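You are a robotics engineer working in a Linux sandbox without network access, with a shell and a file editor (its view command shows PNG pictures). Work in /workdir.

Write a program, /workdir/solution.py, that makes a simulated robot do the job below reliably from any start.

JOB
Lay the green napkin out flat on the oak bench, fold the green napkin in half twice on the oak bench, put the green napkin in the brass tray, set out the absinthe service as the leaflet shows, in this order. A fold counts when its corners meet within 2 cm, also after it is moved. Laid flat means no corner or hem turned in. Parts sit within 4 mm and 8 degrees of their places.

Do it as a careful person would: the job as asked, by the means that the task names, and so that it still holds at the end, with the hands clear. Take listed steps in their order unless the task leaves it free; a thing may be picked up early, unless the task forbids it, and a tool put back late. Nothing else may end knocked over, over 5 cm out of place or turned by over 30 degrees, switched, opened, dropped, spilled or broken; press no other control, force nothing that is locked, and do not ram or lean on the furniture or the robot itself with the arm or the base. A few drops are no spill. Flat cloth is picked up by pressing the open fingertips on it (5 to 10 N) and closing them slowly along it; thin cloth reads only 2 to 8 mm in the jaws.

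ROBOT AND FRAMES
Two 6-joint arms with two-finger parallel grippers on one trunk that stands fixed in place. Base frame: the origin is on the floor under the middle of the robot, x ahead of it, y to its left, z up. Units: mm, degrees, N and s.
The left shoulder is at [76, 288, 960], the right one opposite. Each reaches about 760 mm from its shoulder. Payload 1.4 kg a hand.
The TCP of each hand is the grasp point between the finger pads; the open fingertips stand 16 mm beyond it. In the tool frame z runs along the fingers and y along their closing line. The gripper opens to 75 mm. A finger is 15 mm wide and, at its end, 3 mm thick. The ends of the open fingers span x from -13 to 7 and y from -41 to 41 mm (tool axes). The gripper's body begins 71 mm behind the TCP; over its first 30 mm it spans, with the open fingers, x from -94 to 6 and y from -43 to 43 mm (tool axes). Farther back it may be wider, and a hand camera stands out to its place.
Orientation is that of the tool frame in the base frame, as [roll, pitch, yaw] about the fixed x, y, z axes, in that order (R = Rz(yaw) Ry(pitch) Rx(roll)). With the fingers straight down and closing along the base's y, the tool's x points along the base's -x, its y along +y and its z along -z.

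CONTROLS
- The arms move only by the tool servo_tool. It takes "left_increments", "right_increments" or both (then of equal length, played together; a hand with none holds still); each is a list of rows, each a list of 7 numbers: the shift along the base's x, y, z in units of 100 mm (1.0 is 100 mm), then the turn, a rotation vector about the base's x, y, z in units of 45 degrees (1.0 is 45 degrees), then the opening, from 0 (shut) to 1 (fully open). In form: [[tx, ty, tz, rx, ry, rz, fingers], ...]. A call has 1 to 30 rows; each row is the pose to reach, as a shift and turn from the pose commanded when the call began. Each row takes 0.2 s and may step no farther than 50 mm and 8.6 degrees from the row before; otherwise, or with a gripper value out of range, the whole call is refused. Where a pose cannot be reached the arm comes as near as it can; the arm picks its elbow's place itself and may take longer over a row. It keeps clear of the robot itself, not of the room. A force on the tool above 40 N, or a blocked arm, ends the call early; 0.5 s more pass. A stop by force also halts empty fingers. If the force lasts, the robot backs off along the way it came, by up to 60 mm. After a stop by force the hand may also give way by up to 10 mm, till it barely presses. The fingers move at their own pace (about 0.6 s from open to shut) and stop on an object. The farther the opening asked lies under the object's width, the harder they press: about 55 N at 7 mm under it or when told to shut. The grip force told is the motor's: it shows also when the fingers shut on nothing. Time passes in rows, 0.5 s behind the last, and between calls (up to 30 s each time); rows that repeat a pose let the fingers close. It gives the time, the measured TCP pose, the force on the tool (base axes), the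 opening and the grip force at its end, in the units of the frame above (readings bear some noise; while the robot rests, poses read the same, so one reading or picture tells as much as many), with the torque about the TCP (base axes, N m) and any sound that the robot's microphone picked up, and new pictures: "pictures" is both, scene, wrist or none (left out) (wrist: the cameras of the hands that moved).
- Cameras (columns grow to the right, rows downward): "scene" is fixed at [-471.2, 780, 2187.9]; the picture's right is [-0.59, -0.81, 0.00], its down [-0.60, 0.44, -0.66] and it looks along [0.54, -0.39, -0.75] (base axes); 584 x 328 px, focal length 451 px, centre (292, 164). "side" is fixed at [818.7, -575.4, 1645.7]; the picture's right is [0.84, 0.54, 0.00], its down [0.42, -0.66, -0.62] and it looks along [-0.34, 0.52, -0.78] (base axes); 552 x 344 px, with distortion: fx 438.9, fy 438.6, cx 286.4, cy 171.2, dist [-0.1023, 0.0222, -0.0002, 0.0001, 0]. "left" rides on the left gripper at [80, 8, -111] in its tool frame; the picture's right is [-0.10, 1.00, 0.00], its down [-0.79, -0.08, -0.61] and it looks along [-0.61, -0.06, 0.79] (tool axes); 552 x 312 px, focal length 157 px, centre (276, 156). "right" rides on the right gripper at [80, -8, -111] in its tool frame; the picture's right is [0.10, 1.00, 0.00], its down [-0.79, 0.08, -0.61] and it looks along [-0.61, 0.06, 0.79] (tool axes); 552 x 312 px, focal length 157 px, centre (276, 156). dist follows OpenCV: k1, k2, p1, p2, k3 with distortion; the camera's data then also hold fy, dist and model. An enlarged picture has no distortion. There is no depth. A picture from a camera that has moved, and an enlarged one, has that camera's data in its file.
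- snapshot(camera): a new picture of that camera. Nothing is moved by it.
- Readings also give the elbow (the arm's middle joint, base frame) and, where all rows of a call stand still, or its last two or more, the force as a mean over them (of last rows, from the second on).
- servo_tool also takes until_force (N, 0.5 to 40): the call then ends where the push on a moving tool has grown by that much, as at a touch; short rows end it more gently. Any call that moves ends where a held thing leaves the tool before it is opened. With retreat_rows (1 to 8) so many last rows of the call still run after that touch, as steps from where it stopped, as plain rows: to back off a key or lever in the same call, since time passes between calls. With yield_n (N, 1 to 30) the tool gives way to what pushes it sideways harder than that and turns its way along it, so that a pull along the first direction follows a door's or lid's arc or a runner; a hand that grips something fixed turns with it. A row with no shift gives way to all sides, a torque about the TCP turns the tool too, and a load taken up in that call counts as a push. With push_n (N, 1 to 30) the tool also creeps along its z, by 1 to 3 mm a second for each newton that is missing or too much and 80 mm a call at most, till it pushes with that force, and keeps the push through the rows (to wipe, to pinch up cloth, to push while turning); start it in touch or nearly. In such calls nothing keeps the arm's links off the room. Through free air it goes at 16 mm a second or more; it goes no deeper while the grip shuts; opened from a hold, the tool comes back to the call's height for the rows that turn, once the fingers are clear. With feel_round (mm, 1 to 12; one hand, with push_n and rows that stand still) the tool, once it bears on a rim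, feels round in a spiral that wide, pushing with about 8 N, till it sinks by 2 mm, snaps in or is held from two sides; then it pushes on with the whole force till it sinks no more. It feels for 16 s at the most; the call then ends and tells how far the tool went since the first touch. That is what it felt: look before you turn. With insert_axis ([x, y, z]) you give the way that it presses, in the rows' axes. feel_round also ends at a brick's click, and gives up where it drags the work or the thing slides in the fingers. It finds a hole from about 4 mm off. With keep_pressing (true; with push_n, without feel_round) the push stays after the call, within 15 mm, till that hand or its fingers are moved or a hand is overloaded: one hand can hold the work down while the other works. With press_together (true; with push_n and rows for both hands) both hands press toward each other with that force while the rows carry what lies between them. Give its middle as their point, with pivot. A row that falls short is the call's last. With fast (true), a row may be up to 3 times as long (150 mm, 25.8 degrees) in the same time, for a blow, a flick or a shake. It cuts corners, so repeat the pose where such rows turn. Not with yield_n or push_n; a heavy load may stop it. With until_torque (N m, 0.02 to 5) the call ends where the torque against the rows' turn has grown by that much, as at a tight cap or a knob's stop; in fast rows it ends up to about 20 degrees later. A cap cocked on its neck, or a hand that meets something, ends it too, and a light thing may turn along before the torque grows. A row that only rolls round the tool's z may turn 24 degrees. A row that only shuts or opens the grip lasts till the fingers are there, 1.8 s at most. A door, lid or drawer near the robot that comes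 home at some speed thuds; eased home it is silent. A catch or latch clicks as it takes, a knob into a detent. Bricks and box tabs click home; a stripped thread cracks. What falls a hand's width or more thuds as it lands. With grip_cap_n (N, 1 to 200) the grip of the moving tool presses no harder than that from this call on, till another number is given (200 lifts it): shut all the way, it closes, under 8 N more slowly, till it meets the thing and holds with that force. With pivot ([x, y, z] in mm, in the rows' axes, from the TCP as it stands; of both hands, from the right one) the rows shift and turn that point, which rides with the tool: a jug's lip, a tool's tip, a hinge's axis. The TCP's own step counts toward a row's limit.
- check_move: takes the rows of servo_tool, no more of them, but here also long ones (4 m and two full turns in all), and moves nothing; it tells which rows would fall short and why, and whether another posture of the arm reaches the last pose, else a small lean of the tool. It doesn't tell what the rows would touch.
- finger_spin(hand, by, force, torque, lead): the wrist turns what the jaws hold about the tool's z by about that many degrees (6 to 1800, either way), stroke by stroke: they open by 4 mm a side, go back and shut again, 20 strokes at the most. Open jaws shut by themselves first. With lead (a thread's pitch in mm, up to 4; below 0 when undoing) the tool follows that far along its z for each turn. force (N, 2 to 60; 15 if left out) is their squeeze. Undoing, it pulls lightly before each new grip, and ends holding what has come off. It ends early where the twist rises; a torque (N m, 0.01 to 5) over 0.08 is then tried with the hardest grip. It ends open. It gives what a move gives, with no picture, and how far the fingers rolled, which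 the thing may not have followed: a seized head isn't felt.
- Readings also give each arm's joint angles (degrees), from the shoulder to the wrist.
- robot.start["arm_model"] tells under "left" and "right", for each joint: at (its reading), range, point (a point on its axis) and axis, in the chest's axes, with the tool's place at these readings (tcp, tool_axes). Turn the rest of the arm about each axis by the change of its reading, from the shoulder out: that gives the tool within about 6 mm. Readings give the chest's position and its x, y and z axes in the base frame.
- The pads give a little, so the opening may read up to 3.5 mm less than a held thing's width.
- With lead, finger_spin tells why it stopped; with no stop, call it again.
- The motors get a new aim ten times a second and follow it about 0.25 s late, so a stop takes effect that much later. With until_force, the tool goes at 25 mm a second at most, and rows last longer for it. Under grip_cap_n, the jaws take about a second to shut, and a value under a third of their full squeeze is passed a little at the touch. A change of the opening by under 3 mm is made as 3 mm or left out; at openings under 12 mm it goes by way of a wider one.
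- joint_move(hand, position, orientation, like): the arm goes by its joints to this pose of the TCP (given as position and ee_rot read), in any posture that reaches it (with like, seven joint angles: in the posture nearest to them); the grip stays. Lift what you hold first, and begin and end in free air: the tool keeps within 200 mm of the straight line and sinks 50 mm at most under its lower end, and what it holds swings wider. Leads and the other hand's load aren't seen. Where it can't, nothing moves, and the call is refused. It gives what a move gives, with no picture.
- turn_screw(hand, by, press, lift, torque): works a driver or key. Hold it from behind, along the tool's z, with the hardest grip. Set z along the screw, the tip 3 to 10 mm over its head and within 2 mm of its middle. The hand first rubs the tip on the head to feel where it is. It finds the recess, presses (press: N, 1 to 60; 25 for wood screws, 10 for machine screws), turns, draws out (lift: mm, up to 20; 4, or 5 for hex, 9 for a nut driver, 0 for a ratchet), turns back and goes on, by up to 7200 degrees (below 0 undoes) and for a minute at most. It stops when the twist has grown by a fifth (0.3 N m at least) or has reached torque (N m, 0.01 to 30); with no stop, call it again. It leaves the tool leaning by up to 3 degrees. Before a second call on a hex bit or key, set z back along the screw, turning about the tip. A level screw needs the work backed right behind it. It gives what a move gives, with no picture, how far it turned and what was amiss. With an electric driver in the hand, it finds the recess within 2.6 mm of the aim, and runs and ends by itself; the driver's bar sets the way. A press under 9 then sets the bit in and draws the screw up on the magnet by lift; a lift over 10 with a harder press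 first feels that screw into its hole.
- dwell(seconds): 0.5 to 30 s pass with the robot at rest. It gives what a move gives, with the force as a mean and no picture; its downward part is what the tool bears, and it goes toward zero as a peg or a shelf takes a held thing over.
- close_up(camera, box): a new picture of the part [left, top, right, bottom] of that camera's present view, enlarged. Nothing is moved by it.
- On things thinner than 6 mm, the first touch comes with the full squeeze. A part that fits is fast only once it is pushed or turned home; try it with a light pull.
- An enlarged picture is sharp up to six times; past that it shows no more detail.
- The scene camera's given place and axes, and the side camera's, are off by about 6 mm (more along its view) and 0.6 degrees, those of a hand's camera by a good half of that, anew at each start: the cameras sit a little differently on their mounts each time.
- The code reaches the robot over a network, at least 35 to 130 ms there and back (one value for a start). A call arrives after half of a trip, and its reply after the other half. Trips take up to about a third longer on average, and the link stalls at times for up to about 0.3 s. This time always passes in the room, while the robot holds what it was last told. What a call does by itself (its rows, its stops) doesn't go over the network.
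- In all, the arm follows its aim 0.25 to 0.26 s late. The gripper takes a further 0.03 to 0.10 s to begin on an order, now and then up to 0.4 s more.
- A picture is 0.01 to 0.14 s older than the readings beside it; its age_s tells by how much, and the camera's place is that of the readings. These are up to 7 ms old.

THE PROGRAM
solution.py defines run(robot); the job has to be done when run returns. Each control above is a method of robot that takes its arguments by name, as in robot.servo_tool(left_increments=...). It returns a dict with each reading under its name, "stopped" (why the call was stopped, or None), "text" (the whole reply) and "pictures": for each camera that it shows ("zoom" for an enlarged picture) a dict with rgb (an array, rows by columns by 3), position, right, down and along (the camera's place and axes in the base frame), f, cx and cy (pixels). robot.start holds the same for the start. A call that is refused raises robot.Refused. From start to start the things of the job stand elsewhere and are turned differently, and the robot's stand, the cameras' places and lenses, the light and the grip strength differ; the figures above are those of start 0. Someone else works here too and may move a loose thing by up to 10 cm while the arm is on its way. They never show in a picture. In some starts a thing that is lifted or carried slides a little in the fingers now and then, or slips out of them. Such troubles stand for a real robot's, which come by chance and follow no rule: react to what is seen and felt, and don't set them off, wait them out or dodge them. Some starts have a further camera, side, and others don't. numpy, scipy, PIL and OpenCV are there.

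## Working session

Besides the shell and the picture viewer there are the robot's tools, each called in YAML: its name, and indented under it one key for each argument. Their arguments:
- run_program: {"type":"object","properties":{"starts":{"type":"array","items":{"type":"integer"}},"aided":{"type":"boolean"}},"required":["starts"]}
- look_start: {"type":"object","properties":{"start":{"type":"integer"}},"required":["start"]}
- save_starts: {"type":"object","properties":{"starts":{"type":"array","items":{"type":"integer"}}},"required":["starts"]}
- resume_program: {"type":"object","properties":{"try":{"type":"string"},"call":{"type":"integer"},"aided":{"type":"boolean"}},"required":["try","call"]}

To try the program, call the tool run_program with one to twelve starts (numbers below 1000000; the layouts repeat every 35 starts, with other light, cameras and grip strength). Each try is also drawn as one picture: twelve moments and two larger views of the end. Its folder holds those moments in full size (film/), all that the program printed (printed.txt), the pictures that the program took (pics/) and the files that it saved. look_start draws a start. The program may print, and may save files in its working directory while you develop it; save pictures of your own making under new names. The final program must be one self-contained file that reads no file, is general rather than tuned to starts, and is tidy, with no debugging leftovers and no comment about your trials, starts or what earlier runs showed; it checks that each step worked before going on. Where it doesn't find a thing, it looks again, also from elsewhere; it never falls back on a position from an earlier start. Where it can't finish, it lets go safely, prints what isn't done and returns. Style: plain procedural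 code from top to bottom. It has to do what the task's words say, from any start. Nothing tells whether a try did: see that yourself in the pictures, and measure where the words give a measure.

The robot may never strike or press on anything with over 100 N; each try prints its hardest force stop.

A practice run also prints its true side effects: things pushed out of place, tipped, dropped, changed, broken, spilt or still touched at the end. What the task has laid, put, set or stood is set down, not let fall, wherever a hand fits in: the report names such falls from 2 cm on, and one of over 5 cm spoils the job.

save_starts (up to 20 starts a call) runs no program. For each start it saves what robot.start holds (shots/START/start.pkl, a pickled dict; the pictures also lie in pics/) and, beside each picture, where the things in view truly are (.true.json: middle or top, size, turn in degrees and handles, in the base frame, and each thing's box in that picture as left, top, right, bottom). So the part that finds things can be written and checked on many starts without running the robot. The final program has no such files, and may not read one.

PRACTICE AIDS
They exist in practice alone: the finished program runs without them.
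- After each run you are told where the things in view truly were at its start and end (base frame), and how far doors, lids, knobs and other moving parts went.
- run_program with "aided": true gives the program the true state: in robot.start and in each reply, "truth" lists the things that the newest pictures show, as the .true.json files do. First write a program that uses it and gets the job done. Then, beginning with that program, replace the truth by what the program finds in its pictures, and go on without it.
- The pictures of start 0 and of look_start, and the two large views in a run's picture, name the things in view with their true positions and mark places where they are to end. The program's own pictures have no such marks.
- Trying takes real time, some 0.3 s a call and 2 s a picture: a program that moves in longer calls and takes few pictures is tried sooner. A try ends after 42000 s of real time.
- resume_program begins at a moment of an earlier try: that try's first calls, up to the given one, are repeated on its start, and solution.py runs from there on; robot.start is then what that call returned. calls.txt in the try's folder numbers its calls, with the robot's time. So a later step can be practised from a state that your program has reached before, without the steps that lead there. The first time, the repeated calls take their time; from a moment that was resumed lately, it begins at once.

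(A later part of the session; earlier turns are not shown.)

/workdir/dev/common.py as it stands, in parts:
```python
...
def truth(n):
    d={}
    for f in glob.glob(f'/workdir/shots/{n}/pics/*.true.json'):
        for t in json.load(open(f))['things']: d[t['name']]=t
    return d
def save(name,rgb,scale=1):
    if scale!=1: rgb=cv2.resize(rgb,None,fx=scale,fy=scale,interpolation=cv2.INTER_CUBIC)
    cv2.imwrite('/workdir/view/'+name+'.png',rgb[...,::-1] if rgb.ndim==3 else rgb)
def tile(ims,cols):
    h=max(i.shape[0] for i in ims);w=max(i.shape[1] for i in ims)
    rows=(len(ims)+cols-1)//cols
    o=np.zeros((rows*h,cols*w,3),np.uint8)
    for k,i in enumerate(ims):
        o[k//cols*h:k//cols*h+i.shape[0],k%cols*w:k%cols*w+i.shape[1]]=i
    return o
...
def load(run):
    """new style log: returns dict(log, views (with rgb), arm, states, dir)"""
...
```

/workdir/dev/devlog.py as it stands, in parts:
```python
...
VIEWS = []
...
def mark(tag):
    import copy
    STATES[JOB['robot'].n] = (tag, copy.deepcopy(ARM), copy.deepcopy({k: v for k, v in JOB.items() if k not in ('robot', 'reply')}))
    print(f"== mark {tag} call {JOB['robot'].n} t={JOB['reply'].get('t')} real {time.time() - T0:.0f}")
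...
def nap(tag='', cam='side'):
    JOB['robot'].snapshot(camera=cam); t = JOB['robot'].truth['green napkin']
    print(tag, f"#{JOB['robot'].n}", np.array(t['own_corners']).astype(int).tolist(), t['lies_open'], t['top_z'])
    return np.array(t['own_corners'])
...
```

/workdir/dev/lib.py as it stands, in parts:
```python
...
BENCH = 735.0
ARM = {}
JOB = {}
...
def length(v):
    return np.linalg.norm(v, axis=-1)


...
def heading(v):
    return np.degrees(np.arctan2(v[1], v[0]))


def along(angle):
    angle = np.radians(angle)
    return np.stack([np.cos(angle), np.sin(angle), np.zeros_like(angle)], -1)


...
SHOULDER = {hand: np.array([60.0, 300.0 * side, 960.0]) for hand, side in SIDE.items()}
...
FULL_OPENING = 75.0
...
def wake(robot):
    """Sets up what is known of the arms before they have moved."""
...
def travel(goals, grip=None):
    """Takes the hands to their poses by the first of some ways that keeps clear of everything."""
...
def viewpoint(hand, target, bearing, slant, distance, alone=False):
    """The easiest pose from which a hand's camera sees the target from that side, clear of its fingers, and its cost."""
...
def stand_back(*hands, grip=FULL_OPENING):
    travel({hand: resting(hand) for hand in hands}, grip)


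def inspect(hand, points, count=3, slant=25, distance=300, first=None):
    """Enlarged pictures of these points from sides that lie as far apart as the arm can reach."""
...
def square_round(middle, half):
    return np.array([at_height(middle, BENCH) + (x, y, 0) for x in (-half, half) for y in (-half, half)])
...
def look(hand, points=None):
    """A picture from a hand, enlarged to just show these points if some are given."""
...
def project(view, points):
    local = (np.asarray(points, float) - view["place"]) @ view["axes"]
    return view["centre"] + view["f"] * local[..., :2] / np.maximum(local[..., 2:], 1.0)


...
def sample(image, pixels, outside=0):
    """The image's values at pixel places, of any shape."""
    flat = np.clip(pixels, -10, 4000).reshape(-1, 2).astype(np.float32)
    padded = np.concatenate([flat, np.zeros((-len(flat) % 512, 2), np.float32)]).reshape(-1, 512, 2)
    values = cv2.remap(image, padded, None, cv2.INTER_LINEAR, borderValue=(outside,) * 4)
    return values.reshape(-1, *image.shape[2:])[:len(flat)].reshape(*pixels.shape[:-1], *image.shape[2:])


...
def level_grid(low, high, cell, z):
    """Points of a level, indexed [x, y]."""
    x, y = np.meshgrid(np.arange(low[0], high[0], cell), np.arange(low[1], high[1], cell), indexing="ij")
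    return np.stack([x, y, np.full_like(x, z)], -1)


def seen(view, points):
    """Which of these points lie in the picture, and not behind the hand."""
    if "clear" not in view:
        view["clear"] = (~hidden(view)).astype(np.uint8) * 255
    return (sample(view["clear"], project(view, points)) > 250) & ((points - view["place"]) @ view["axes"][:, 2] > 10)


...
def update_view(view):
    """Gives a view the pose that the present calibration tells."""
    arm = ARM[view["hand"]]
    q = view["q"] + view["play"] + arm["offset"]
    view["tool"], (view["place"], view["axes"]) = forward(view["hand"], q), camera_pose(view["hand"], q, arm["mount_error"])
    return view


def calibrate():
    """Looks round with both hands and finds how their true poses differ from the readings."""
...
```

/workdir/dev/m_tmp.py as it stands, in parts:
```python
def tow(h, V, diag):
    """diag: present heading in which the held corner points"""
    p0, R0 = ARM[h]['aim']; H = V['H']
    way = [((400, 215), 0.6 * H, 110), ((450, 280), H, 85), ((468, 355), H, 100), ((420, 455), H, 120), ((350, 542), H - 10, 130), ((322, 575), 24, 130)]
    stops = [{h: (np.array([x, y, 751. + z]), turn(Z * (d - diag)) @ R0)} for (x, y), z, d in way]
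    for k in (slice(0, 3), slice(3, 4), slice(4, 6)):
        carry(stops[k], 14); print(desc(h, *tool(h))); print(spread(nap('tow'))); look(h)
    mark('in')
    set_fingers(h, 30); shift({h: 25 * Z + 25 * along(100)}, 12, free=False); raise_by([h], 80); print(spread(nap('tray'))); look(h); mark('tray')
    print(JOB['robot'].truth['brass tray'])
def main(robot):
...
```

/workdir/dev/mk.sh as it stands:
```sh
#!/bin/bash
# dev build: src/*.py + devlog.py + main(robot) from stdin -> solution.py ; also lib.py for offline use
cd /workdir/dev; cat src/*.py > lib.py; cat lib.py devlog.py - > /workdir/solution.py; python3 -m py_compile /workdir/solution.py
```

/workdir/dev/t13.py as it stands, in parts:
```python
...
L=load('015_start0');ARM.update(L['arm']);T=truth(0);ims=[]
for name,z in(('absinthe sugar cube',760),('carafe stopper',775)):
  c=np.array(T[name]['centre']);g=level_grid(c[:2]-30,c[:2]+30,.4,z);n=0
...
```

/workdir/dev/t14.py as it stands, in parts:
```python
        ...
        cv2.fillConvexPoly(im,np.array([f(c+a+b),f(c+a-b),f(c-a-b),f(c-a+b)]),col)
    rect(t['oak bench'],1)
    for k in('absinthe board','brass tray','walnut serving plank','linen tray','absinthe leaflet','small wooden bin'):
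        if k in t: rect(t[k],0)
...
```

View /workdir/view/z.png

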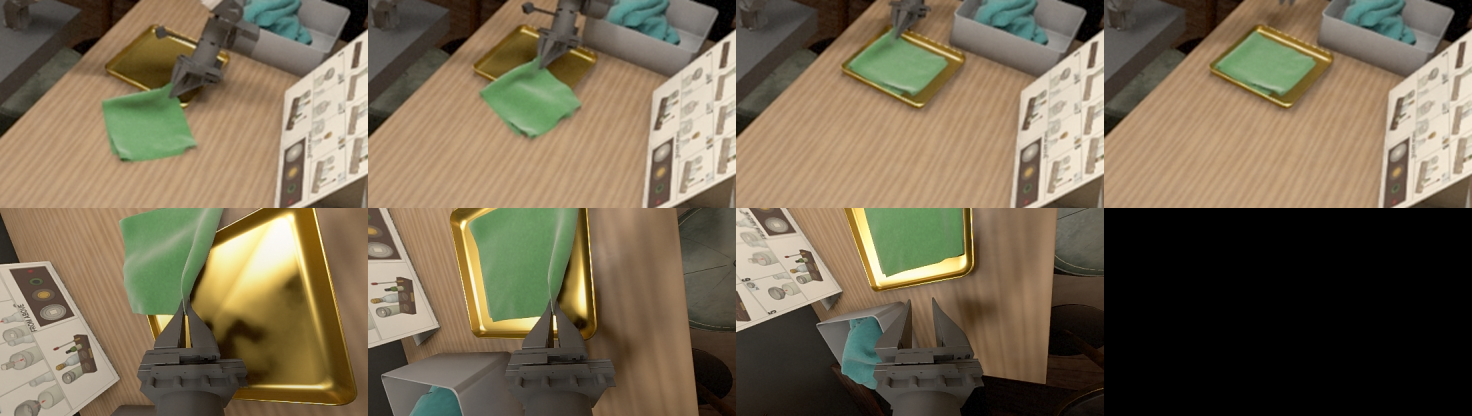

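```bash
cd /workdir/dev; cat > maps.py <<'EOF'
from common import *
from lib import along
ims=[]
for n in range(35):
    t=truth(n); im=np.full((150,290,3),235,np.uint8)
    S=5.0
    px=lambda p:(int((930-p[1])/S),int((860-p[0])/S))
    def rect(c,yaw,a,b,col,fill=False):
        c=np.array(c,float); pts=np.array([px(c+along(yaw)*a*i/2+along(yaw+90)*b*j/2) for i,j in((1,1),(1,-1),(-1,-1),(-1,1))],np.int32)
        cv2.fillPoly(im,[pts],col) if fill else cv2.polylines(im,[pts],True,col,1,cv2.LINE_AA)
    C=lambda k:k.get('centre',k.get('top'))
    rect(C(t['oak bench']),0,800,1290,(220,190,150),True)
    k=t.get('brass tray',t.get('linen tray'))
    if k: rect(C(k),k['yaw'],250,250,(200,160,0),True)
    k=t['absinthe board']; rect(k['centre'],k['yaw'],270,330,(250,240,210),True)
    k=t['walnut serving plank']; rect(k['centre'],k['yaw'],230,80,(90,50,30),True)
    k=t['green napkin']; rect(k['centre'],0,150,230,(0,150,0))
    for name,r,col in(('reservoir glass',28,(0,200,200)),('small carafe',26,(0,0,255)),('absinthe miniature',15,(0,100,0)),('dripper bowl',28,(120,120,120)),('absinthe sugar cube',9,(255,0,255)),('carafe stopper',14,(0,0,0)),('stirrer',7,(255,0,0))):
        if name in t: cv2.circle(im,px(t[name]['centre']),max(1,int(r/S)),col,-1)
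    for name,k in t.items():
        if 'basket' in name or 'bin' in name or 'crate' in name: rect(k['centre'],k['yaw'],k['size'][0],k['size'][1],(80,80,80))
    cv2.circle(im,px((60,300)),3,(0,0,0));cv2.circle(im,px((60,-300)),3,(0,0,0))
    cv2.putText(im,str(n),(2,12),0,.45,(0,0,0)); ims.append(im)
save('z',tile(ims,5))
print({k for n in range(35) for k in truth(n)})
EOF
python3 maps.py
```

```text
{'brass tray', 'linen tray', 'small carafe', 'reservoir glass', 'dripper bowl', 'absinthe sugar cube', 'absinthe board', 'oak bench', 'carafe stopper', 'walnut serving plank', 'stirrer', 'absinthe miniature', 'small wooden bin', 'green napkin'}
```

View /workdir/view/z.png

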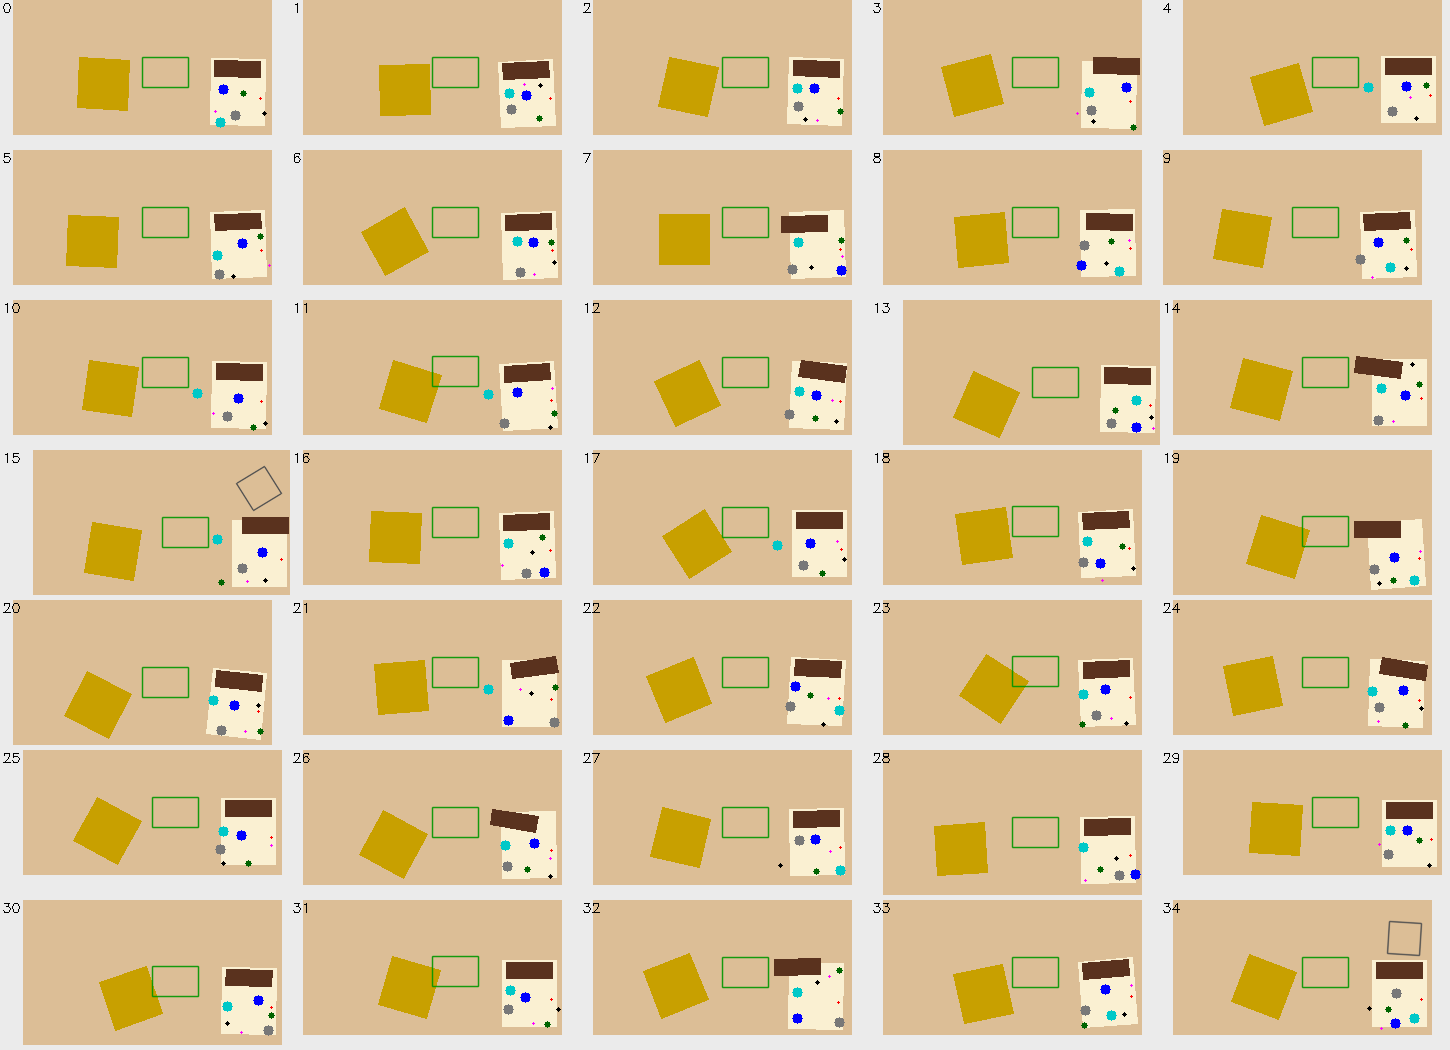

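```bash
cd /workdir/runs; grep -n "^def main" -A22 046_start0/solution.py | cut -c1-260; grep -v "land\|carry cost" 046_start0/printed.txt | cut -c1-200 | head -30; grep -n "^def main" -A12 015_start0/solution.py | cut -c1-200; grep -v "land\|carry cost" 042_start0/printed.txt | cut -c1-330 | head -30
```

```text
1078:def main(robot):
1079-    restore(robot, '042_start0', 99); L = JOB['lane']
1080-    assert take_corners({'left': dict(tip=np.array([281, 128, 736.]), inward=8.)}); nap('apex held'); mark('apex held')
1081-    for h in SIDE: print(h, ARM[h]['inner'], yaw_of(h), facing(h, -90 * SIDE[h]), facing(h, -45 * SIDE[h]))
1082-    yaws = [facing(h, -70 * SIDE[h]) for h in SIDE]
1083-    carry([pair(400, 1000, 240, yaws), pair(400, 1130, 240, yaws)]); assert holds("left"); apart = stretch(400, 1130, 230); nap('taut'); mark('taut')
1084-    yaws = [facing(h, -45 * SIDE[h]) for h in SIDE]
1085-    carry([pair(600, 1120, apart - 8), pair(600, 1050, apart - 8)], step=25); nap('far')
1086-    carry([pair(290, 790, apart - 8, yaws)], step=20); nap('laid'); mark('laid')
1087-    let_go({h: ARM[h]['aim'][0] for h in SIDE}); c = nap('free'); corners(c)
1088-    sh = survey((450, L), 220); mark('first lay')
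   take 0 left lean 0 body->-180 cam->98 q=[ 38.  35. 116.  29.  90. -44.]
   travel 2 3
up #107 t=260.8 left p=[326.  134.4 764.2] miss=[ 1.7 -1.7  1.2] r=0.2 F=[0.4, -0.2, -2.0] open=0.0 gf=42.0
up #114 t=280.3 left p=[326.  134.3 764.6] miss=[ 1.7 -1.8  1.6] r=0.3 F=[0.0, 0.7, -1.5] open=1.8 gf=55.0
apex held #116 [[325, 124, 752], [546, -68, 754], [625, 161, 736], [512, 320, 736]] 0.65 785.0
== mark apex held call 116 t=282.1 real 118
left 1.0 -82.0 -120.0 -120.0
right 1.0 -1.6431388347371438 1.4210854715202004e-14 -44.999999999999986
   stretch 255 254 1.8 1.8
   stretch 280 281 1.8 1.8
   stretch 305 302 1.8 1.8
   stretch 330 314 1.8 1.8
taut #122 [[415, 268, 1098], [399, -28, 1088], [446, -35, 803], [402, 313, 819]] 0.14 1129.0
== mark taut call 122 t=293.9 real 157
far #124 [[617, 261, 1018], [610, -28, 1006], [630, -54, 736], [596, 300, 739]] 0.13 1049.0
laid #126 [[291, 267, 759], [267, -36, 758], [608, -45, 738], [597, 314, 736]] 0.87 789.0
== mark laid call 126 t=304.1 real 194
free #134 [[214, 289, 736], [221, -82, 736], [592, -64, 738], [584, 296, 736]] 0.97 745.0
   sides [370. 371. 371. 360.] diag [517. 524.] h [0. 0. 2. 0.]
== mark first lay call 146 t=349.5 real 260
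671:def main(robot):
672-    wake(robot)
673-    views,fit=calibrate();print(fit)
674-    park={h:(np.array([300,330*SIDE[h],950.]),pointing(0,0)) for h in SIDE}
675-    swing(park)
676-    mark('cal')
677-    c=nap()
678-    h='right'
679-    swing({h:(np.array([440,20,900.]),pointing(40,-5))})
680-    box=np.array([[x,y,735] for x in (400,600) for y in (-30,250)])
681-    look(h,box)
682-    p=c[1]+[-12,18,0]
683-    A=reaching(h,p,45)
rim #40 t=90.5 left p=[421.  308.7 756.9] miss=[-2.2  9.1 -2.1] r=2.6 F=[0.8, -2.2, 1.8] open=4.4 gf=54.8
slid #42 t=95.4 left p=[375.  372.2 760.6] miss=[11.8  2.6 -1.4] r=3.2 F=[2.1, -1.2, 0.0] open=4.4 gf=54.9
== mark heap call 56 t=130.6 real 89
up #64 t=154.8 left p=[523.1 216.5 784.7] miss=[ 2.5 -0.3  1.3] r=0.4 F=[0.3, -0.5, -2.4] open=2.2 gf=54.7
hung #66 [[328, 18, 870], [428, -2, 840], [386, -35, 1077], [412, 29, 1129]] 0.11 1234.0
== mark hung call 66 t=160.7 real 160
dragged #68 [[332, 194, 736], [417, 89, 737], [482, 278, 742], [409, 398, 825]] 0.25 902.0
[{'tip': array([408.95,  97.04, 736.  ]), 'inward': np.float64(147.19465244586982), 'runs': [np.int64(140), np.int64(89)], 'fault': np.float64(2.532754021369389), 'angle': np.float64(91.69822053434264), 'raised': [np.float64(3.8533811665886444), np.float64(4.526614031331027)]}, {'tip': array([335.42,  81.35, 736.  ]), 'inward': 
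== mark dragged call 75 t=186.1 real 229
   take 15 right lean 30 body->-123 cam->-123 q=[53. 53. 84. 13. 88. -4.]
up #82 t=204.1 right p=[371.1 118.3 785. ] miss=[1.1 0.5 1.6] r=0.6 F=[-0.2, -0.2, -1.7] open=2.0 gf=55.2
Q #83 [[334, 194, 736], [391, 105, 740], [485, 278, 742], [410, 398, 825]] 0.25 902.0
== mark Q call 83 t=204.1 real 278
   stretch 325 324 2.2 1.8
   stretch 350 346 2.2 1.8
   stretch 375 362 2.2 1.8
taut #88 [[349, 124, 811], [378, -69, 1042], [453, 150, 995], [423, 336, 1030]] 0.3 1108.0
== mark taut call 88 t=213.5 real 309
triangle #90 [[280, 123, 736], [546, -68, 755], [624, 161, 736], [540, 304, 736]] 0.6 812.0
   travel 2 3
[{'tip': array([281.06, 127.65, 736.  ]), 'inward': np.float64(8.222519535490038), 'runs': [np.int64(270), np.int64(166)], 'fault': np.float64(2.068972305603881), 'angle': np.float64(93.38267187232404), 'raised': [np.float64(3.09689998626709), np.float64(2.4506472559745234)]}, {'tip': array([646.7 , 304.44, 736.  ]), 'inward': n
== mark apex call 99 t=241.0 real 385
```

```bash
cd /workdir/dev; ls ../runs | head -60 | tr '\n' ' '; cat > mos.py <<'EOF'
import sys
from common import *
import lib
from lib import *
def cal_views(run):
    L=load(run); ARM.update(L['arm']); return [v for v in L['views'][:24] if 'rgb' in v],L
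def mosaic(views,grid):
    cols=np.array([sample(v['rgb'].astype(np.float32),project(v,grid)) for v in views]); ok=np.array([seen(v,grid)&(length(grid-v['place'])<2.2*(v['place'][2]-BENCH)) for v in views])
    return cols,ok
if __name__=='__main__':
    ims=[]
    for run in sys.argv[1:]:
        views,L=cal_views(run)
        for v in views: update_view(v)
        g=level_grid((60,-520),(950,900),3.0,BENCH+5); cols,ok=mosaic(views,g)
        m=np.nanmedian(np.where(ok[...,None],cols,np.nan),0); ims.append(np.nan_to_num(m).astype(np.uint8)[::-1,::-1]); print(run,len(views),ok.sum(0).max())
    save('z',tile(ims,3))
EOF
python3 -W ignore mos.py $(ls ../runs | grep -E '^01[345]' | head -9)
```

```text
003_start0 004_start10 004_start12 004_start15 004_start27 004_start4 004_start9 005_start0 006_start0 007_start0 007_start1 007_start2 008_start41 008_start5 009_start0 010_start0 010_start39 010_start48 010_start60 010_start81 010_start94 011_start0 011_start39 011_start48 011_start60 012_start39 012_start48 013_start39 014_start39 015_start0 016_start0 017_start0 018_start0 019_start0 020_start0 021_start0 022_start0 023_start0 024_start0 025_start0 026_start0 027_start0 028_start0 029_start0 030_start0 031_start0 032_start0 033_start0 034_start0 035_start0 036_start0 037_start0 038_start0 039_start0 040_start0 041_start0 042_start0 043_start0 044_start0 045_start0 Traceback (most recent call last):
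  File "/workdir/dev/mos.py", line 16, in <module>
    m=np.nanmedian(np.where(ok[...,None],cols,np.nan),0); ims.append(np.nan_to_num(m).astype(np.uint8)[::-1,::-1]); print(run,len(views),ok.sum(0).max())
                                                                     ~~~~~~~~~~~~~~~~~~~~~~~~~~~~~~~~~^^^^^^^^^^^
IndexError: too many indices for array: array is 1-dimensional, but 2 were indexed
```

View /workdir/view/z.png

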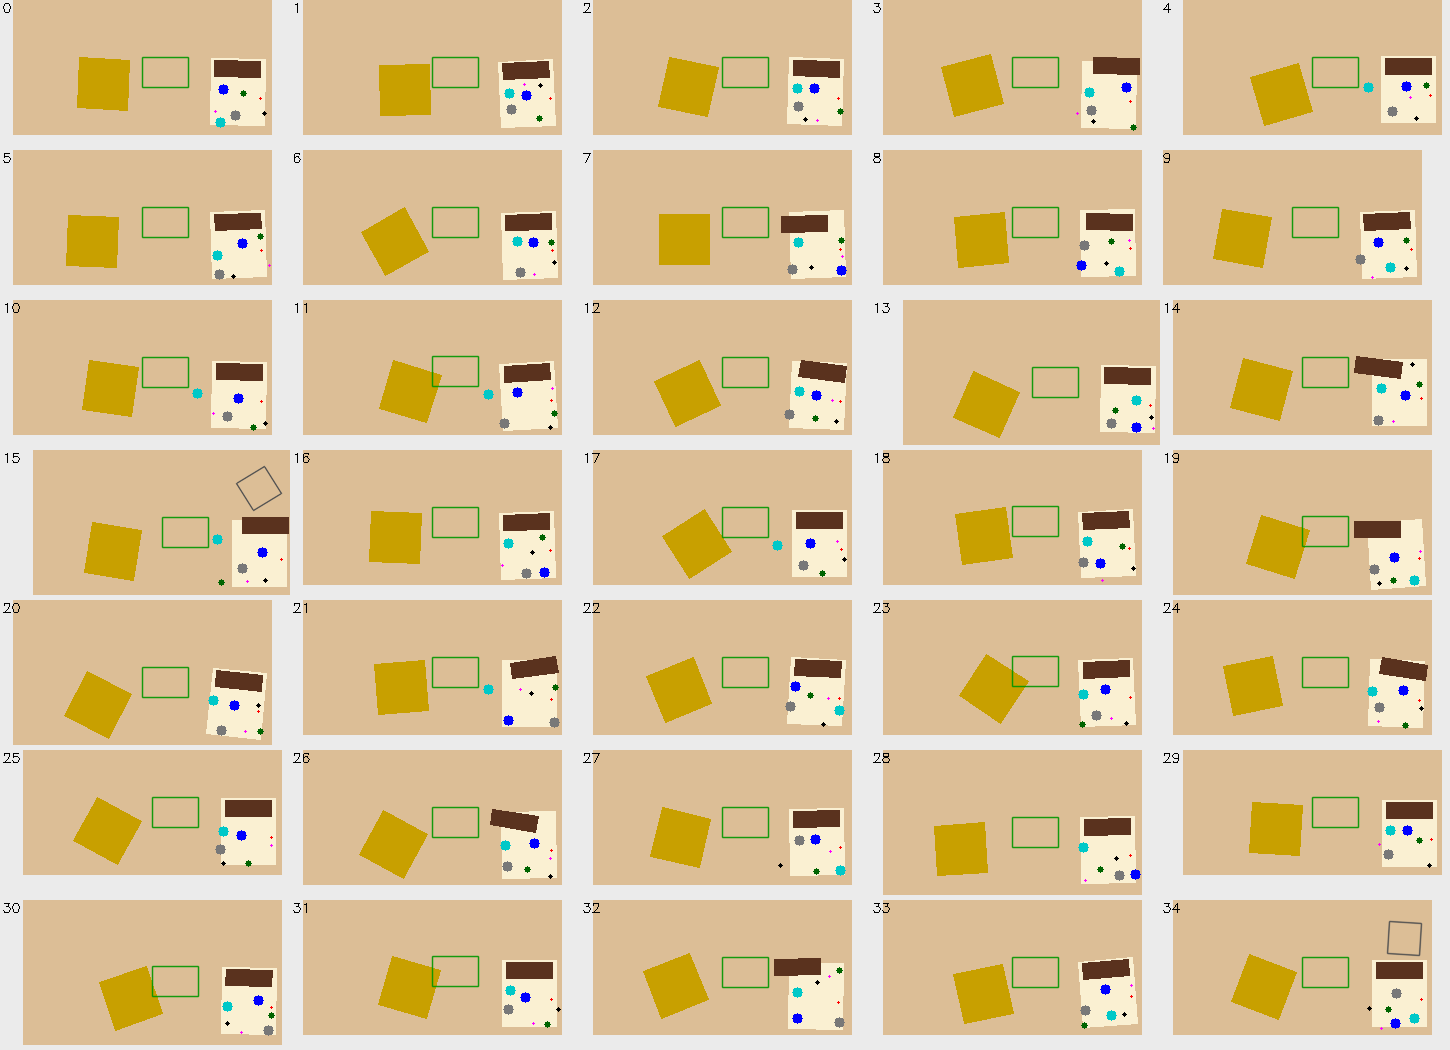

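```bash
cd /workdir/dev; rm -f ../view/z.png; python3 -W ignore mos.py 011_start0 011_start39 011_start48 011_start60 012_start48 015_start0 2>&1 | tail -8
```

```text
Traceback (most recent call last):
  File "/workdir/dev/mos.py", line 14, in <module>
    for v in views: update_view(v)
                    ~~~~~~~~~~~^^^
  File "/workdir/dev/lib.py", line 749, in update_view
    q = view["q"] + view["play"] + arm["offset"]
                    ~~~~^^^^^^^^
KeyError: 'play'
```

View /workdir/view/z.png

```text
The path /workdir/view/z.png does not exist. Please provide a valid path.
```

```bash
cd /workdir/dev; ls ../runs/006_start0/pics | grep png | tr '\n' ' ' | cut -c1-400; echo; ls ../runs/005_start0/pics | grep png | tr '\n' ' ' | cut -c1-400; echo; ls ../runs/004_start15/pics | grep png | tr '\n' ' '; echo; ls ../runs/003_start0/pics | grep png | tr '\n' ' '; python3 - <<'EOF'
from common import *
t=truth(0)
for k,v in t.items(): print(v)
EOF
```

```text
000_left.png 000_right.png 000_scene.png 000_side.png 001_right.png 002_left.png 003_right.png 004_zoom.png 005_zoom.png 008_left.png 009_left.png 018_zoom.png 019_left.png 020_zoom.png 021_left.png 023_side.png 025_side.png 026_left.png 028_side.png 029_right.png 030_scene.png 

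000_left.png 000_right.png 000_scene.png 000_side.png 001_right.png 002_right.png 003_right.png 005_right.png 006_right.png 007_right.png 009_right.png 025_left.png 026_zoom.png 

000_left.png 000_right.png 000_scene.png 000_side.png 001_zoom.png 002_zoom.png 
000_left.png 000_right.png 000_scene.png 000_side.png 001_zoom.png 002_zoom.png 003_zoom.png 004_zoom.png 005_zoom.png 006_zoom.png {'name': 'green napkin', 'centre': [499.0, 104.0, 758.0], 'corners': [[466.0, 238.0, 746.0], [427.0, 36.0, 747.0], [541.0, 16.0, 765.0], [537.0, 234.0, 747.0]], 'top_z': 806.0, 'own_corners': [[436.0, 115.0, 736.0], [488.0, -4.0, 736.0], [492.0, 109.0, 806.0], [510.0, 226.0, 736.0]], 'lies_open': 0.18, 'box': [254, 131, 350, 178]}
{'name': 'oak bench', 'top': [587.0, 220.0, 735.0], 'size': [1290.0, 800.0], 'yaw': -90.0}
{'name': 'linen tray', 'top': [439.0, 413.0, 739.0], 'size': [236.0, 236.0], 'yaw': -93.0}
{'name': 'walnut serving plank', 'centre': [515.0, -259.0, 766.0], 'size': [230.0, 80.0, 45.0], 'yaw': -91.0, 'tilt': 0, 'foot_top_z': [744.0, 789.0], 'box': [125, 163, 208, 198]}
{'name': 'reservoir glass', 'centre': [247.0, -173.0, 789.0], 'size': [57.0, 57.0, 90.0], 'yaw': 176.0, 'tilt': 0, 'foot_top_z': [744.0, 834.0], 'box': [57, 59, 143, 106]}
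{'name': 'small carafe', 'centre': [411.0, -188.0, 800.0], 'size': [52.0, 52.0, 112.0], 'yaw': -63.0, 'tilt': 0, 'foot_top_z': [744.0, 856.0], 'box': [138, 138, 185, 183]}
{'name': 'absinthe miniature', 'centre': [394.0, -285.0, 784.0], 'size': [30.0, 30.0, 80.0], 'yaw': -148.0, 'tilt': 0, 'foot_top_z': [744.0, 824.0], 'box': [104, 143, 142, 172]}
{'name': 'dripper bowl', 'centre': [282.0, -248.0, 756.0], 'size': [58.0, 55.0, 24.0], 'yaw': -173.0, 'tilt': 0, 'foot_top_z': [744.0, 768.0], 'box': [81, 87, 123, 119]}
{'name': 'absinthe sugar cube', 'centre': [304.0, -149.0, 752.0], 'size': [16.0, 16.0, 16.0], 'yaw': -151.0, 'tilt': 0, 'foot_top_z': [744.0, 760.0], 'box': [150, 96, 166, 109]}
{'name': 'carafe stopper', 'centre': [294.0, -391.0, 759.0], 'size': [28.0, 28.0, 31.0], 'yaw': 71.0, 'tilt': 0, 'foot_top_z': [744.0, 775.0], 'box': [36, 117, 64, 132]}
{'name': 'stirrer', 'centre': [369.0, -371.0, 803.0], 'size': [13.0, 12.0, 119.0], 'yaw': -91.0, 'tilt': 2, 'foot_top_z': [744.0, 863.0], 'box': [37, 151, 90, 183]}
{'name': 'absinthe board', 'centre': [401.0, -258.0, 753.0], 'size': [270.0, 330.0, 36.0], 'yaw': -91.0, 'tilt': 0, 'foot_top_z': [735.0, 771.0], 'box': [30, 61, 214, 179]}
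{'name': 'brass tray', 'centre': [439.0, 413.0, 746.0], 'size': [250.0, 250.0, 22.0], 'yaw': -93.0, 'tilt': 0, 'foot_top_z': [735.0, 757.0], 'box': [365, 22, 552, 161]}
```

```bash
cd /workdir/dev; python3 - <<'EOF'
from common import *
R=lambda f:cv2.imread('/workdir/runs/'+f+'.png')[...,::-1]
ims=[R(f) for f in ('005_start0/pics/026_zoom','005_start0/pics/001_right','003_start0/pics/001_zoom','003_start0/pics/002_zoom')]
print([i.shape for i in ims]); save('z',tile(ims,2))
EOF
```

```text
[(312, 552, 3), (312, 552, 3), (328, 584, 3), (312, 552, 3)]
```

View /workdir/view/z.png

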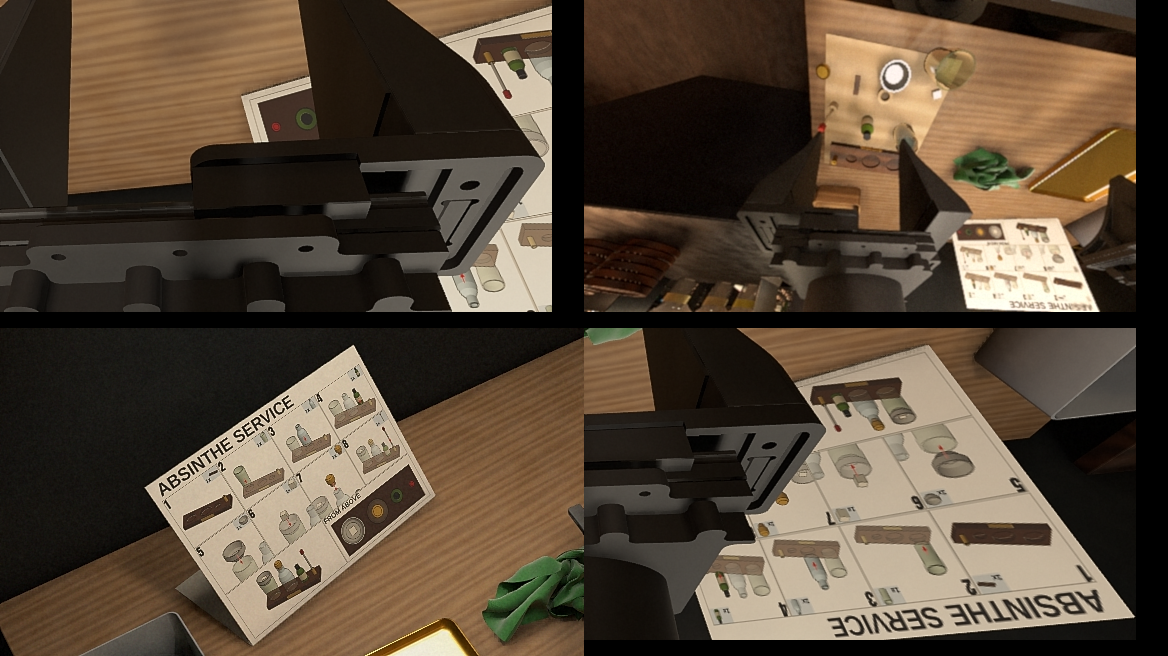

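```bash
cd /workdir/dev; python3 - <<'EOF'
import re
s=open('devlog.py').read()
s+='''def truth_posts():
    T = JOB['robot'].truth; posts = []
    for name, t in T.items():
        if 'foot_top_z' not in t or name in ('absinthe board',): continue
        c, (a, b), top = np.array(t['centre']), t['size'][:2], t['foot_top_z'][1]
        if t.get('tilt', 0) > 45 and name != 'carafe stopper': posts.append((c[0], c[1], max(t['size']) / 2 + 8, top))
        elif max(a, b) < 70: posts.append((c[0], c[1], max(a, b) / 2 + 5, top))
        elif name == 'walnut serving plank': posts += [(*(c + k * along(t['yaw']))[:2], 45, 790) for k in (-75, -25, 25, 75)]
        elif name != 'brass tray': posts += [(*(c + i * a / 2 * along(t['yaw']) + j * b / 2 * along(t['yaw'] + 90))[:2], 15, top) for i in np.linspace(-1, 1, 7) for j in np.linspace(-1, 1, 7) if max(abs(i), abs(j)) == 1]
    return posts
'''
open('devlog.py','w').write(s)
EOF
cat > m_col.py <<'EOF'
PARTS = ['reservoir glass', 'small carafe', 'absinthe miniature', 'dripper bowl', 'absinthe sugar cube', 'carafe stopper', 'stirrer', 'walnut serving plank']
def box_of(t):
    c = np.array(t['centre']); r = max(t['size']) / 2 + 20 if t.get('tilt', 0) > 45 else max(t['size'][:2]) / 2 + 20
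    if t['size'][0] > 200: return np.array([c + i * 125 * along(t['yaw']) + j * 55 * along(t['yaw'] + 90) for i in (-1, 1) for j in (-1, 1)])
    return np.array([[c[0] + i * r, c[1] + j * r, z] for i in (-1, 1) for j in (-1, 1) for z in t['foot_top_z']])
def main(robot):
    wake(robot); views, fit = calibrate(); print('fit', fit); JOB['posts'] = truth_posts(); mark('cal')
    for v, w in zip(views, VIEWS): w['play'] = v['play']
    T = robot.truth; print(sorted(T)); print(T.get('wash basket'))
    stand_back('left', 'right'); b = np.array(T['absinthe board']['centre']); b[2] = 760
    home = heading(SHOULDER['right'] - b)
    for target, side, slant, dist in [(b, -80, 28, 380), (b, -20, 35, 380), (b, 50, 35, 380), (b, 110, 28, 380), (b + [0, 0, 0], 0, 3, 400), (np.array(T['walnut serving plank']['centre']), 0, 12, 300)]:
        pose, cost = viewpoint('right', target, home + side, slant, dist); print(side, round(cost))
        travel({'right': pose}, FULL_OPENING); look('right'); look('right', square_round(b, 190))
        for name in PARTS if dist > 300 else PARTS[-1:]:
            look('right', box_of(T[name])); VIEWS[-1]['part'] = name
    stand_back('right'); t = np.array((T.get('brass tray') or {}).get('centre') or T['linen tray']['top'])
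    inspect('left', square_round(t, 190), 2, 20, 400); look('left')
    travel({'left': viewpoint('left', np.array([800, 350, 870.]), 180, 65, 380)[0]}); look('left', np.array([[x, y, z] for x, z in ((700, 735), (900, 1000)) for y in (150, 520)]))
    stand_back('left'); mark('end')
EOF
./mk.sh < m_col.py
```

```text
(no output)
```

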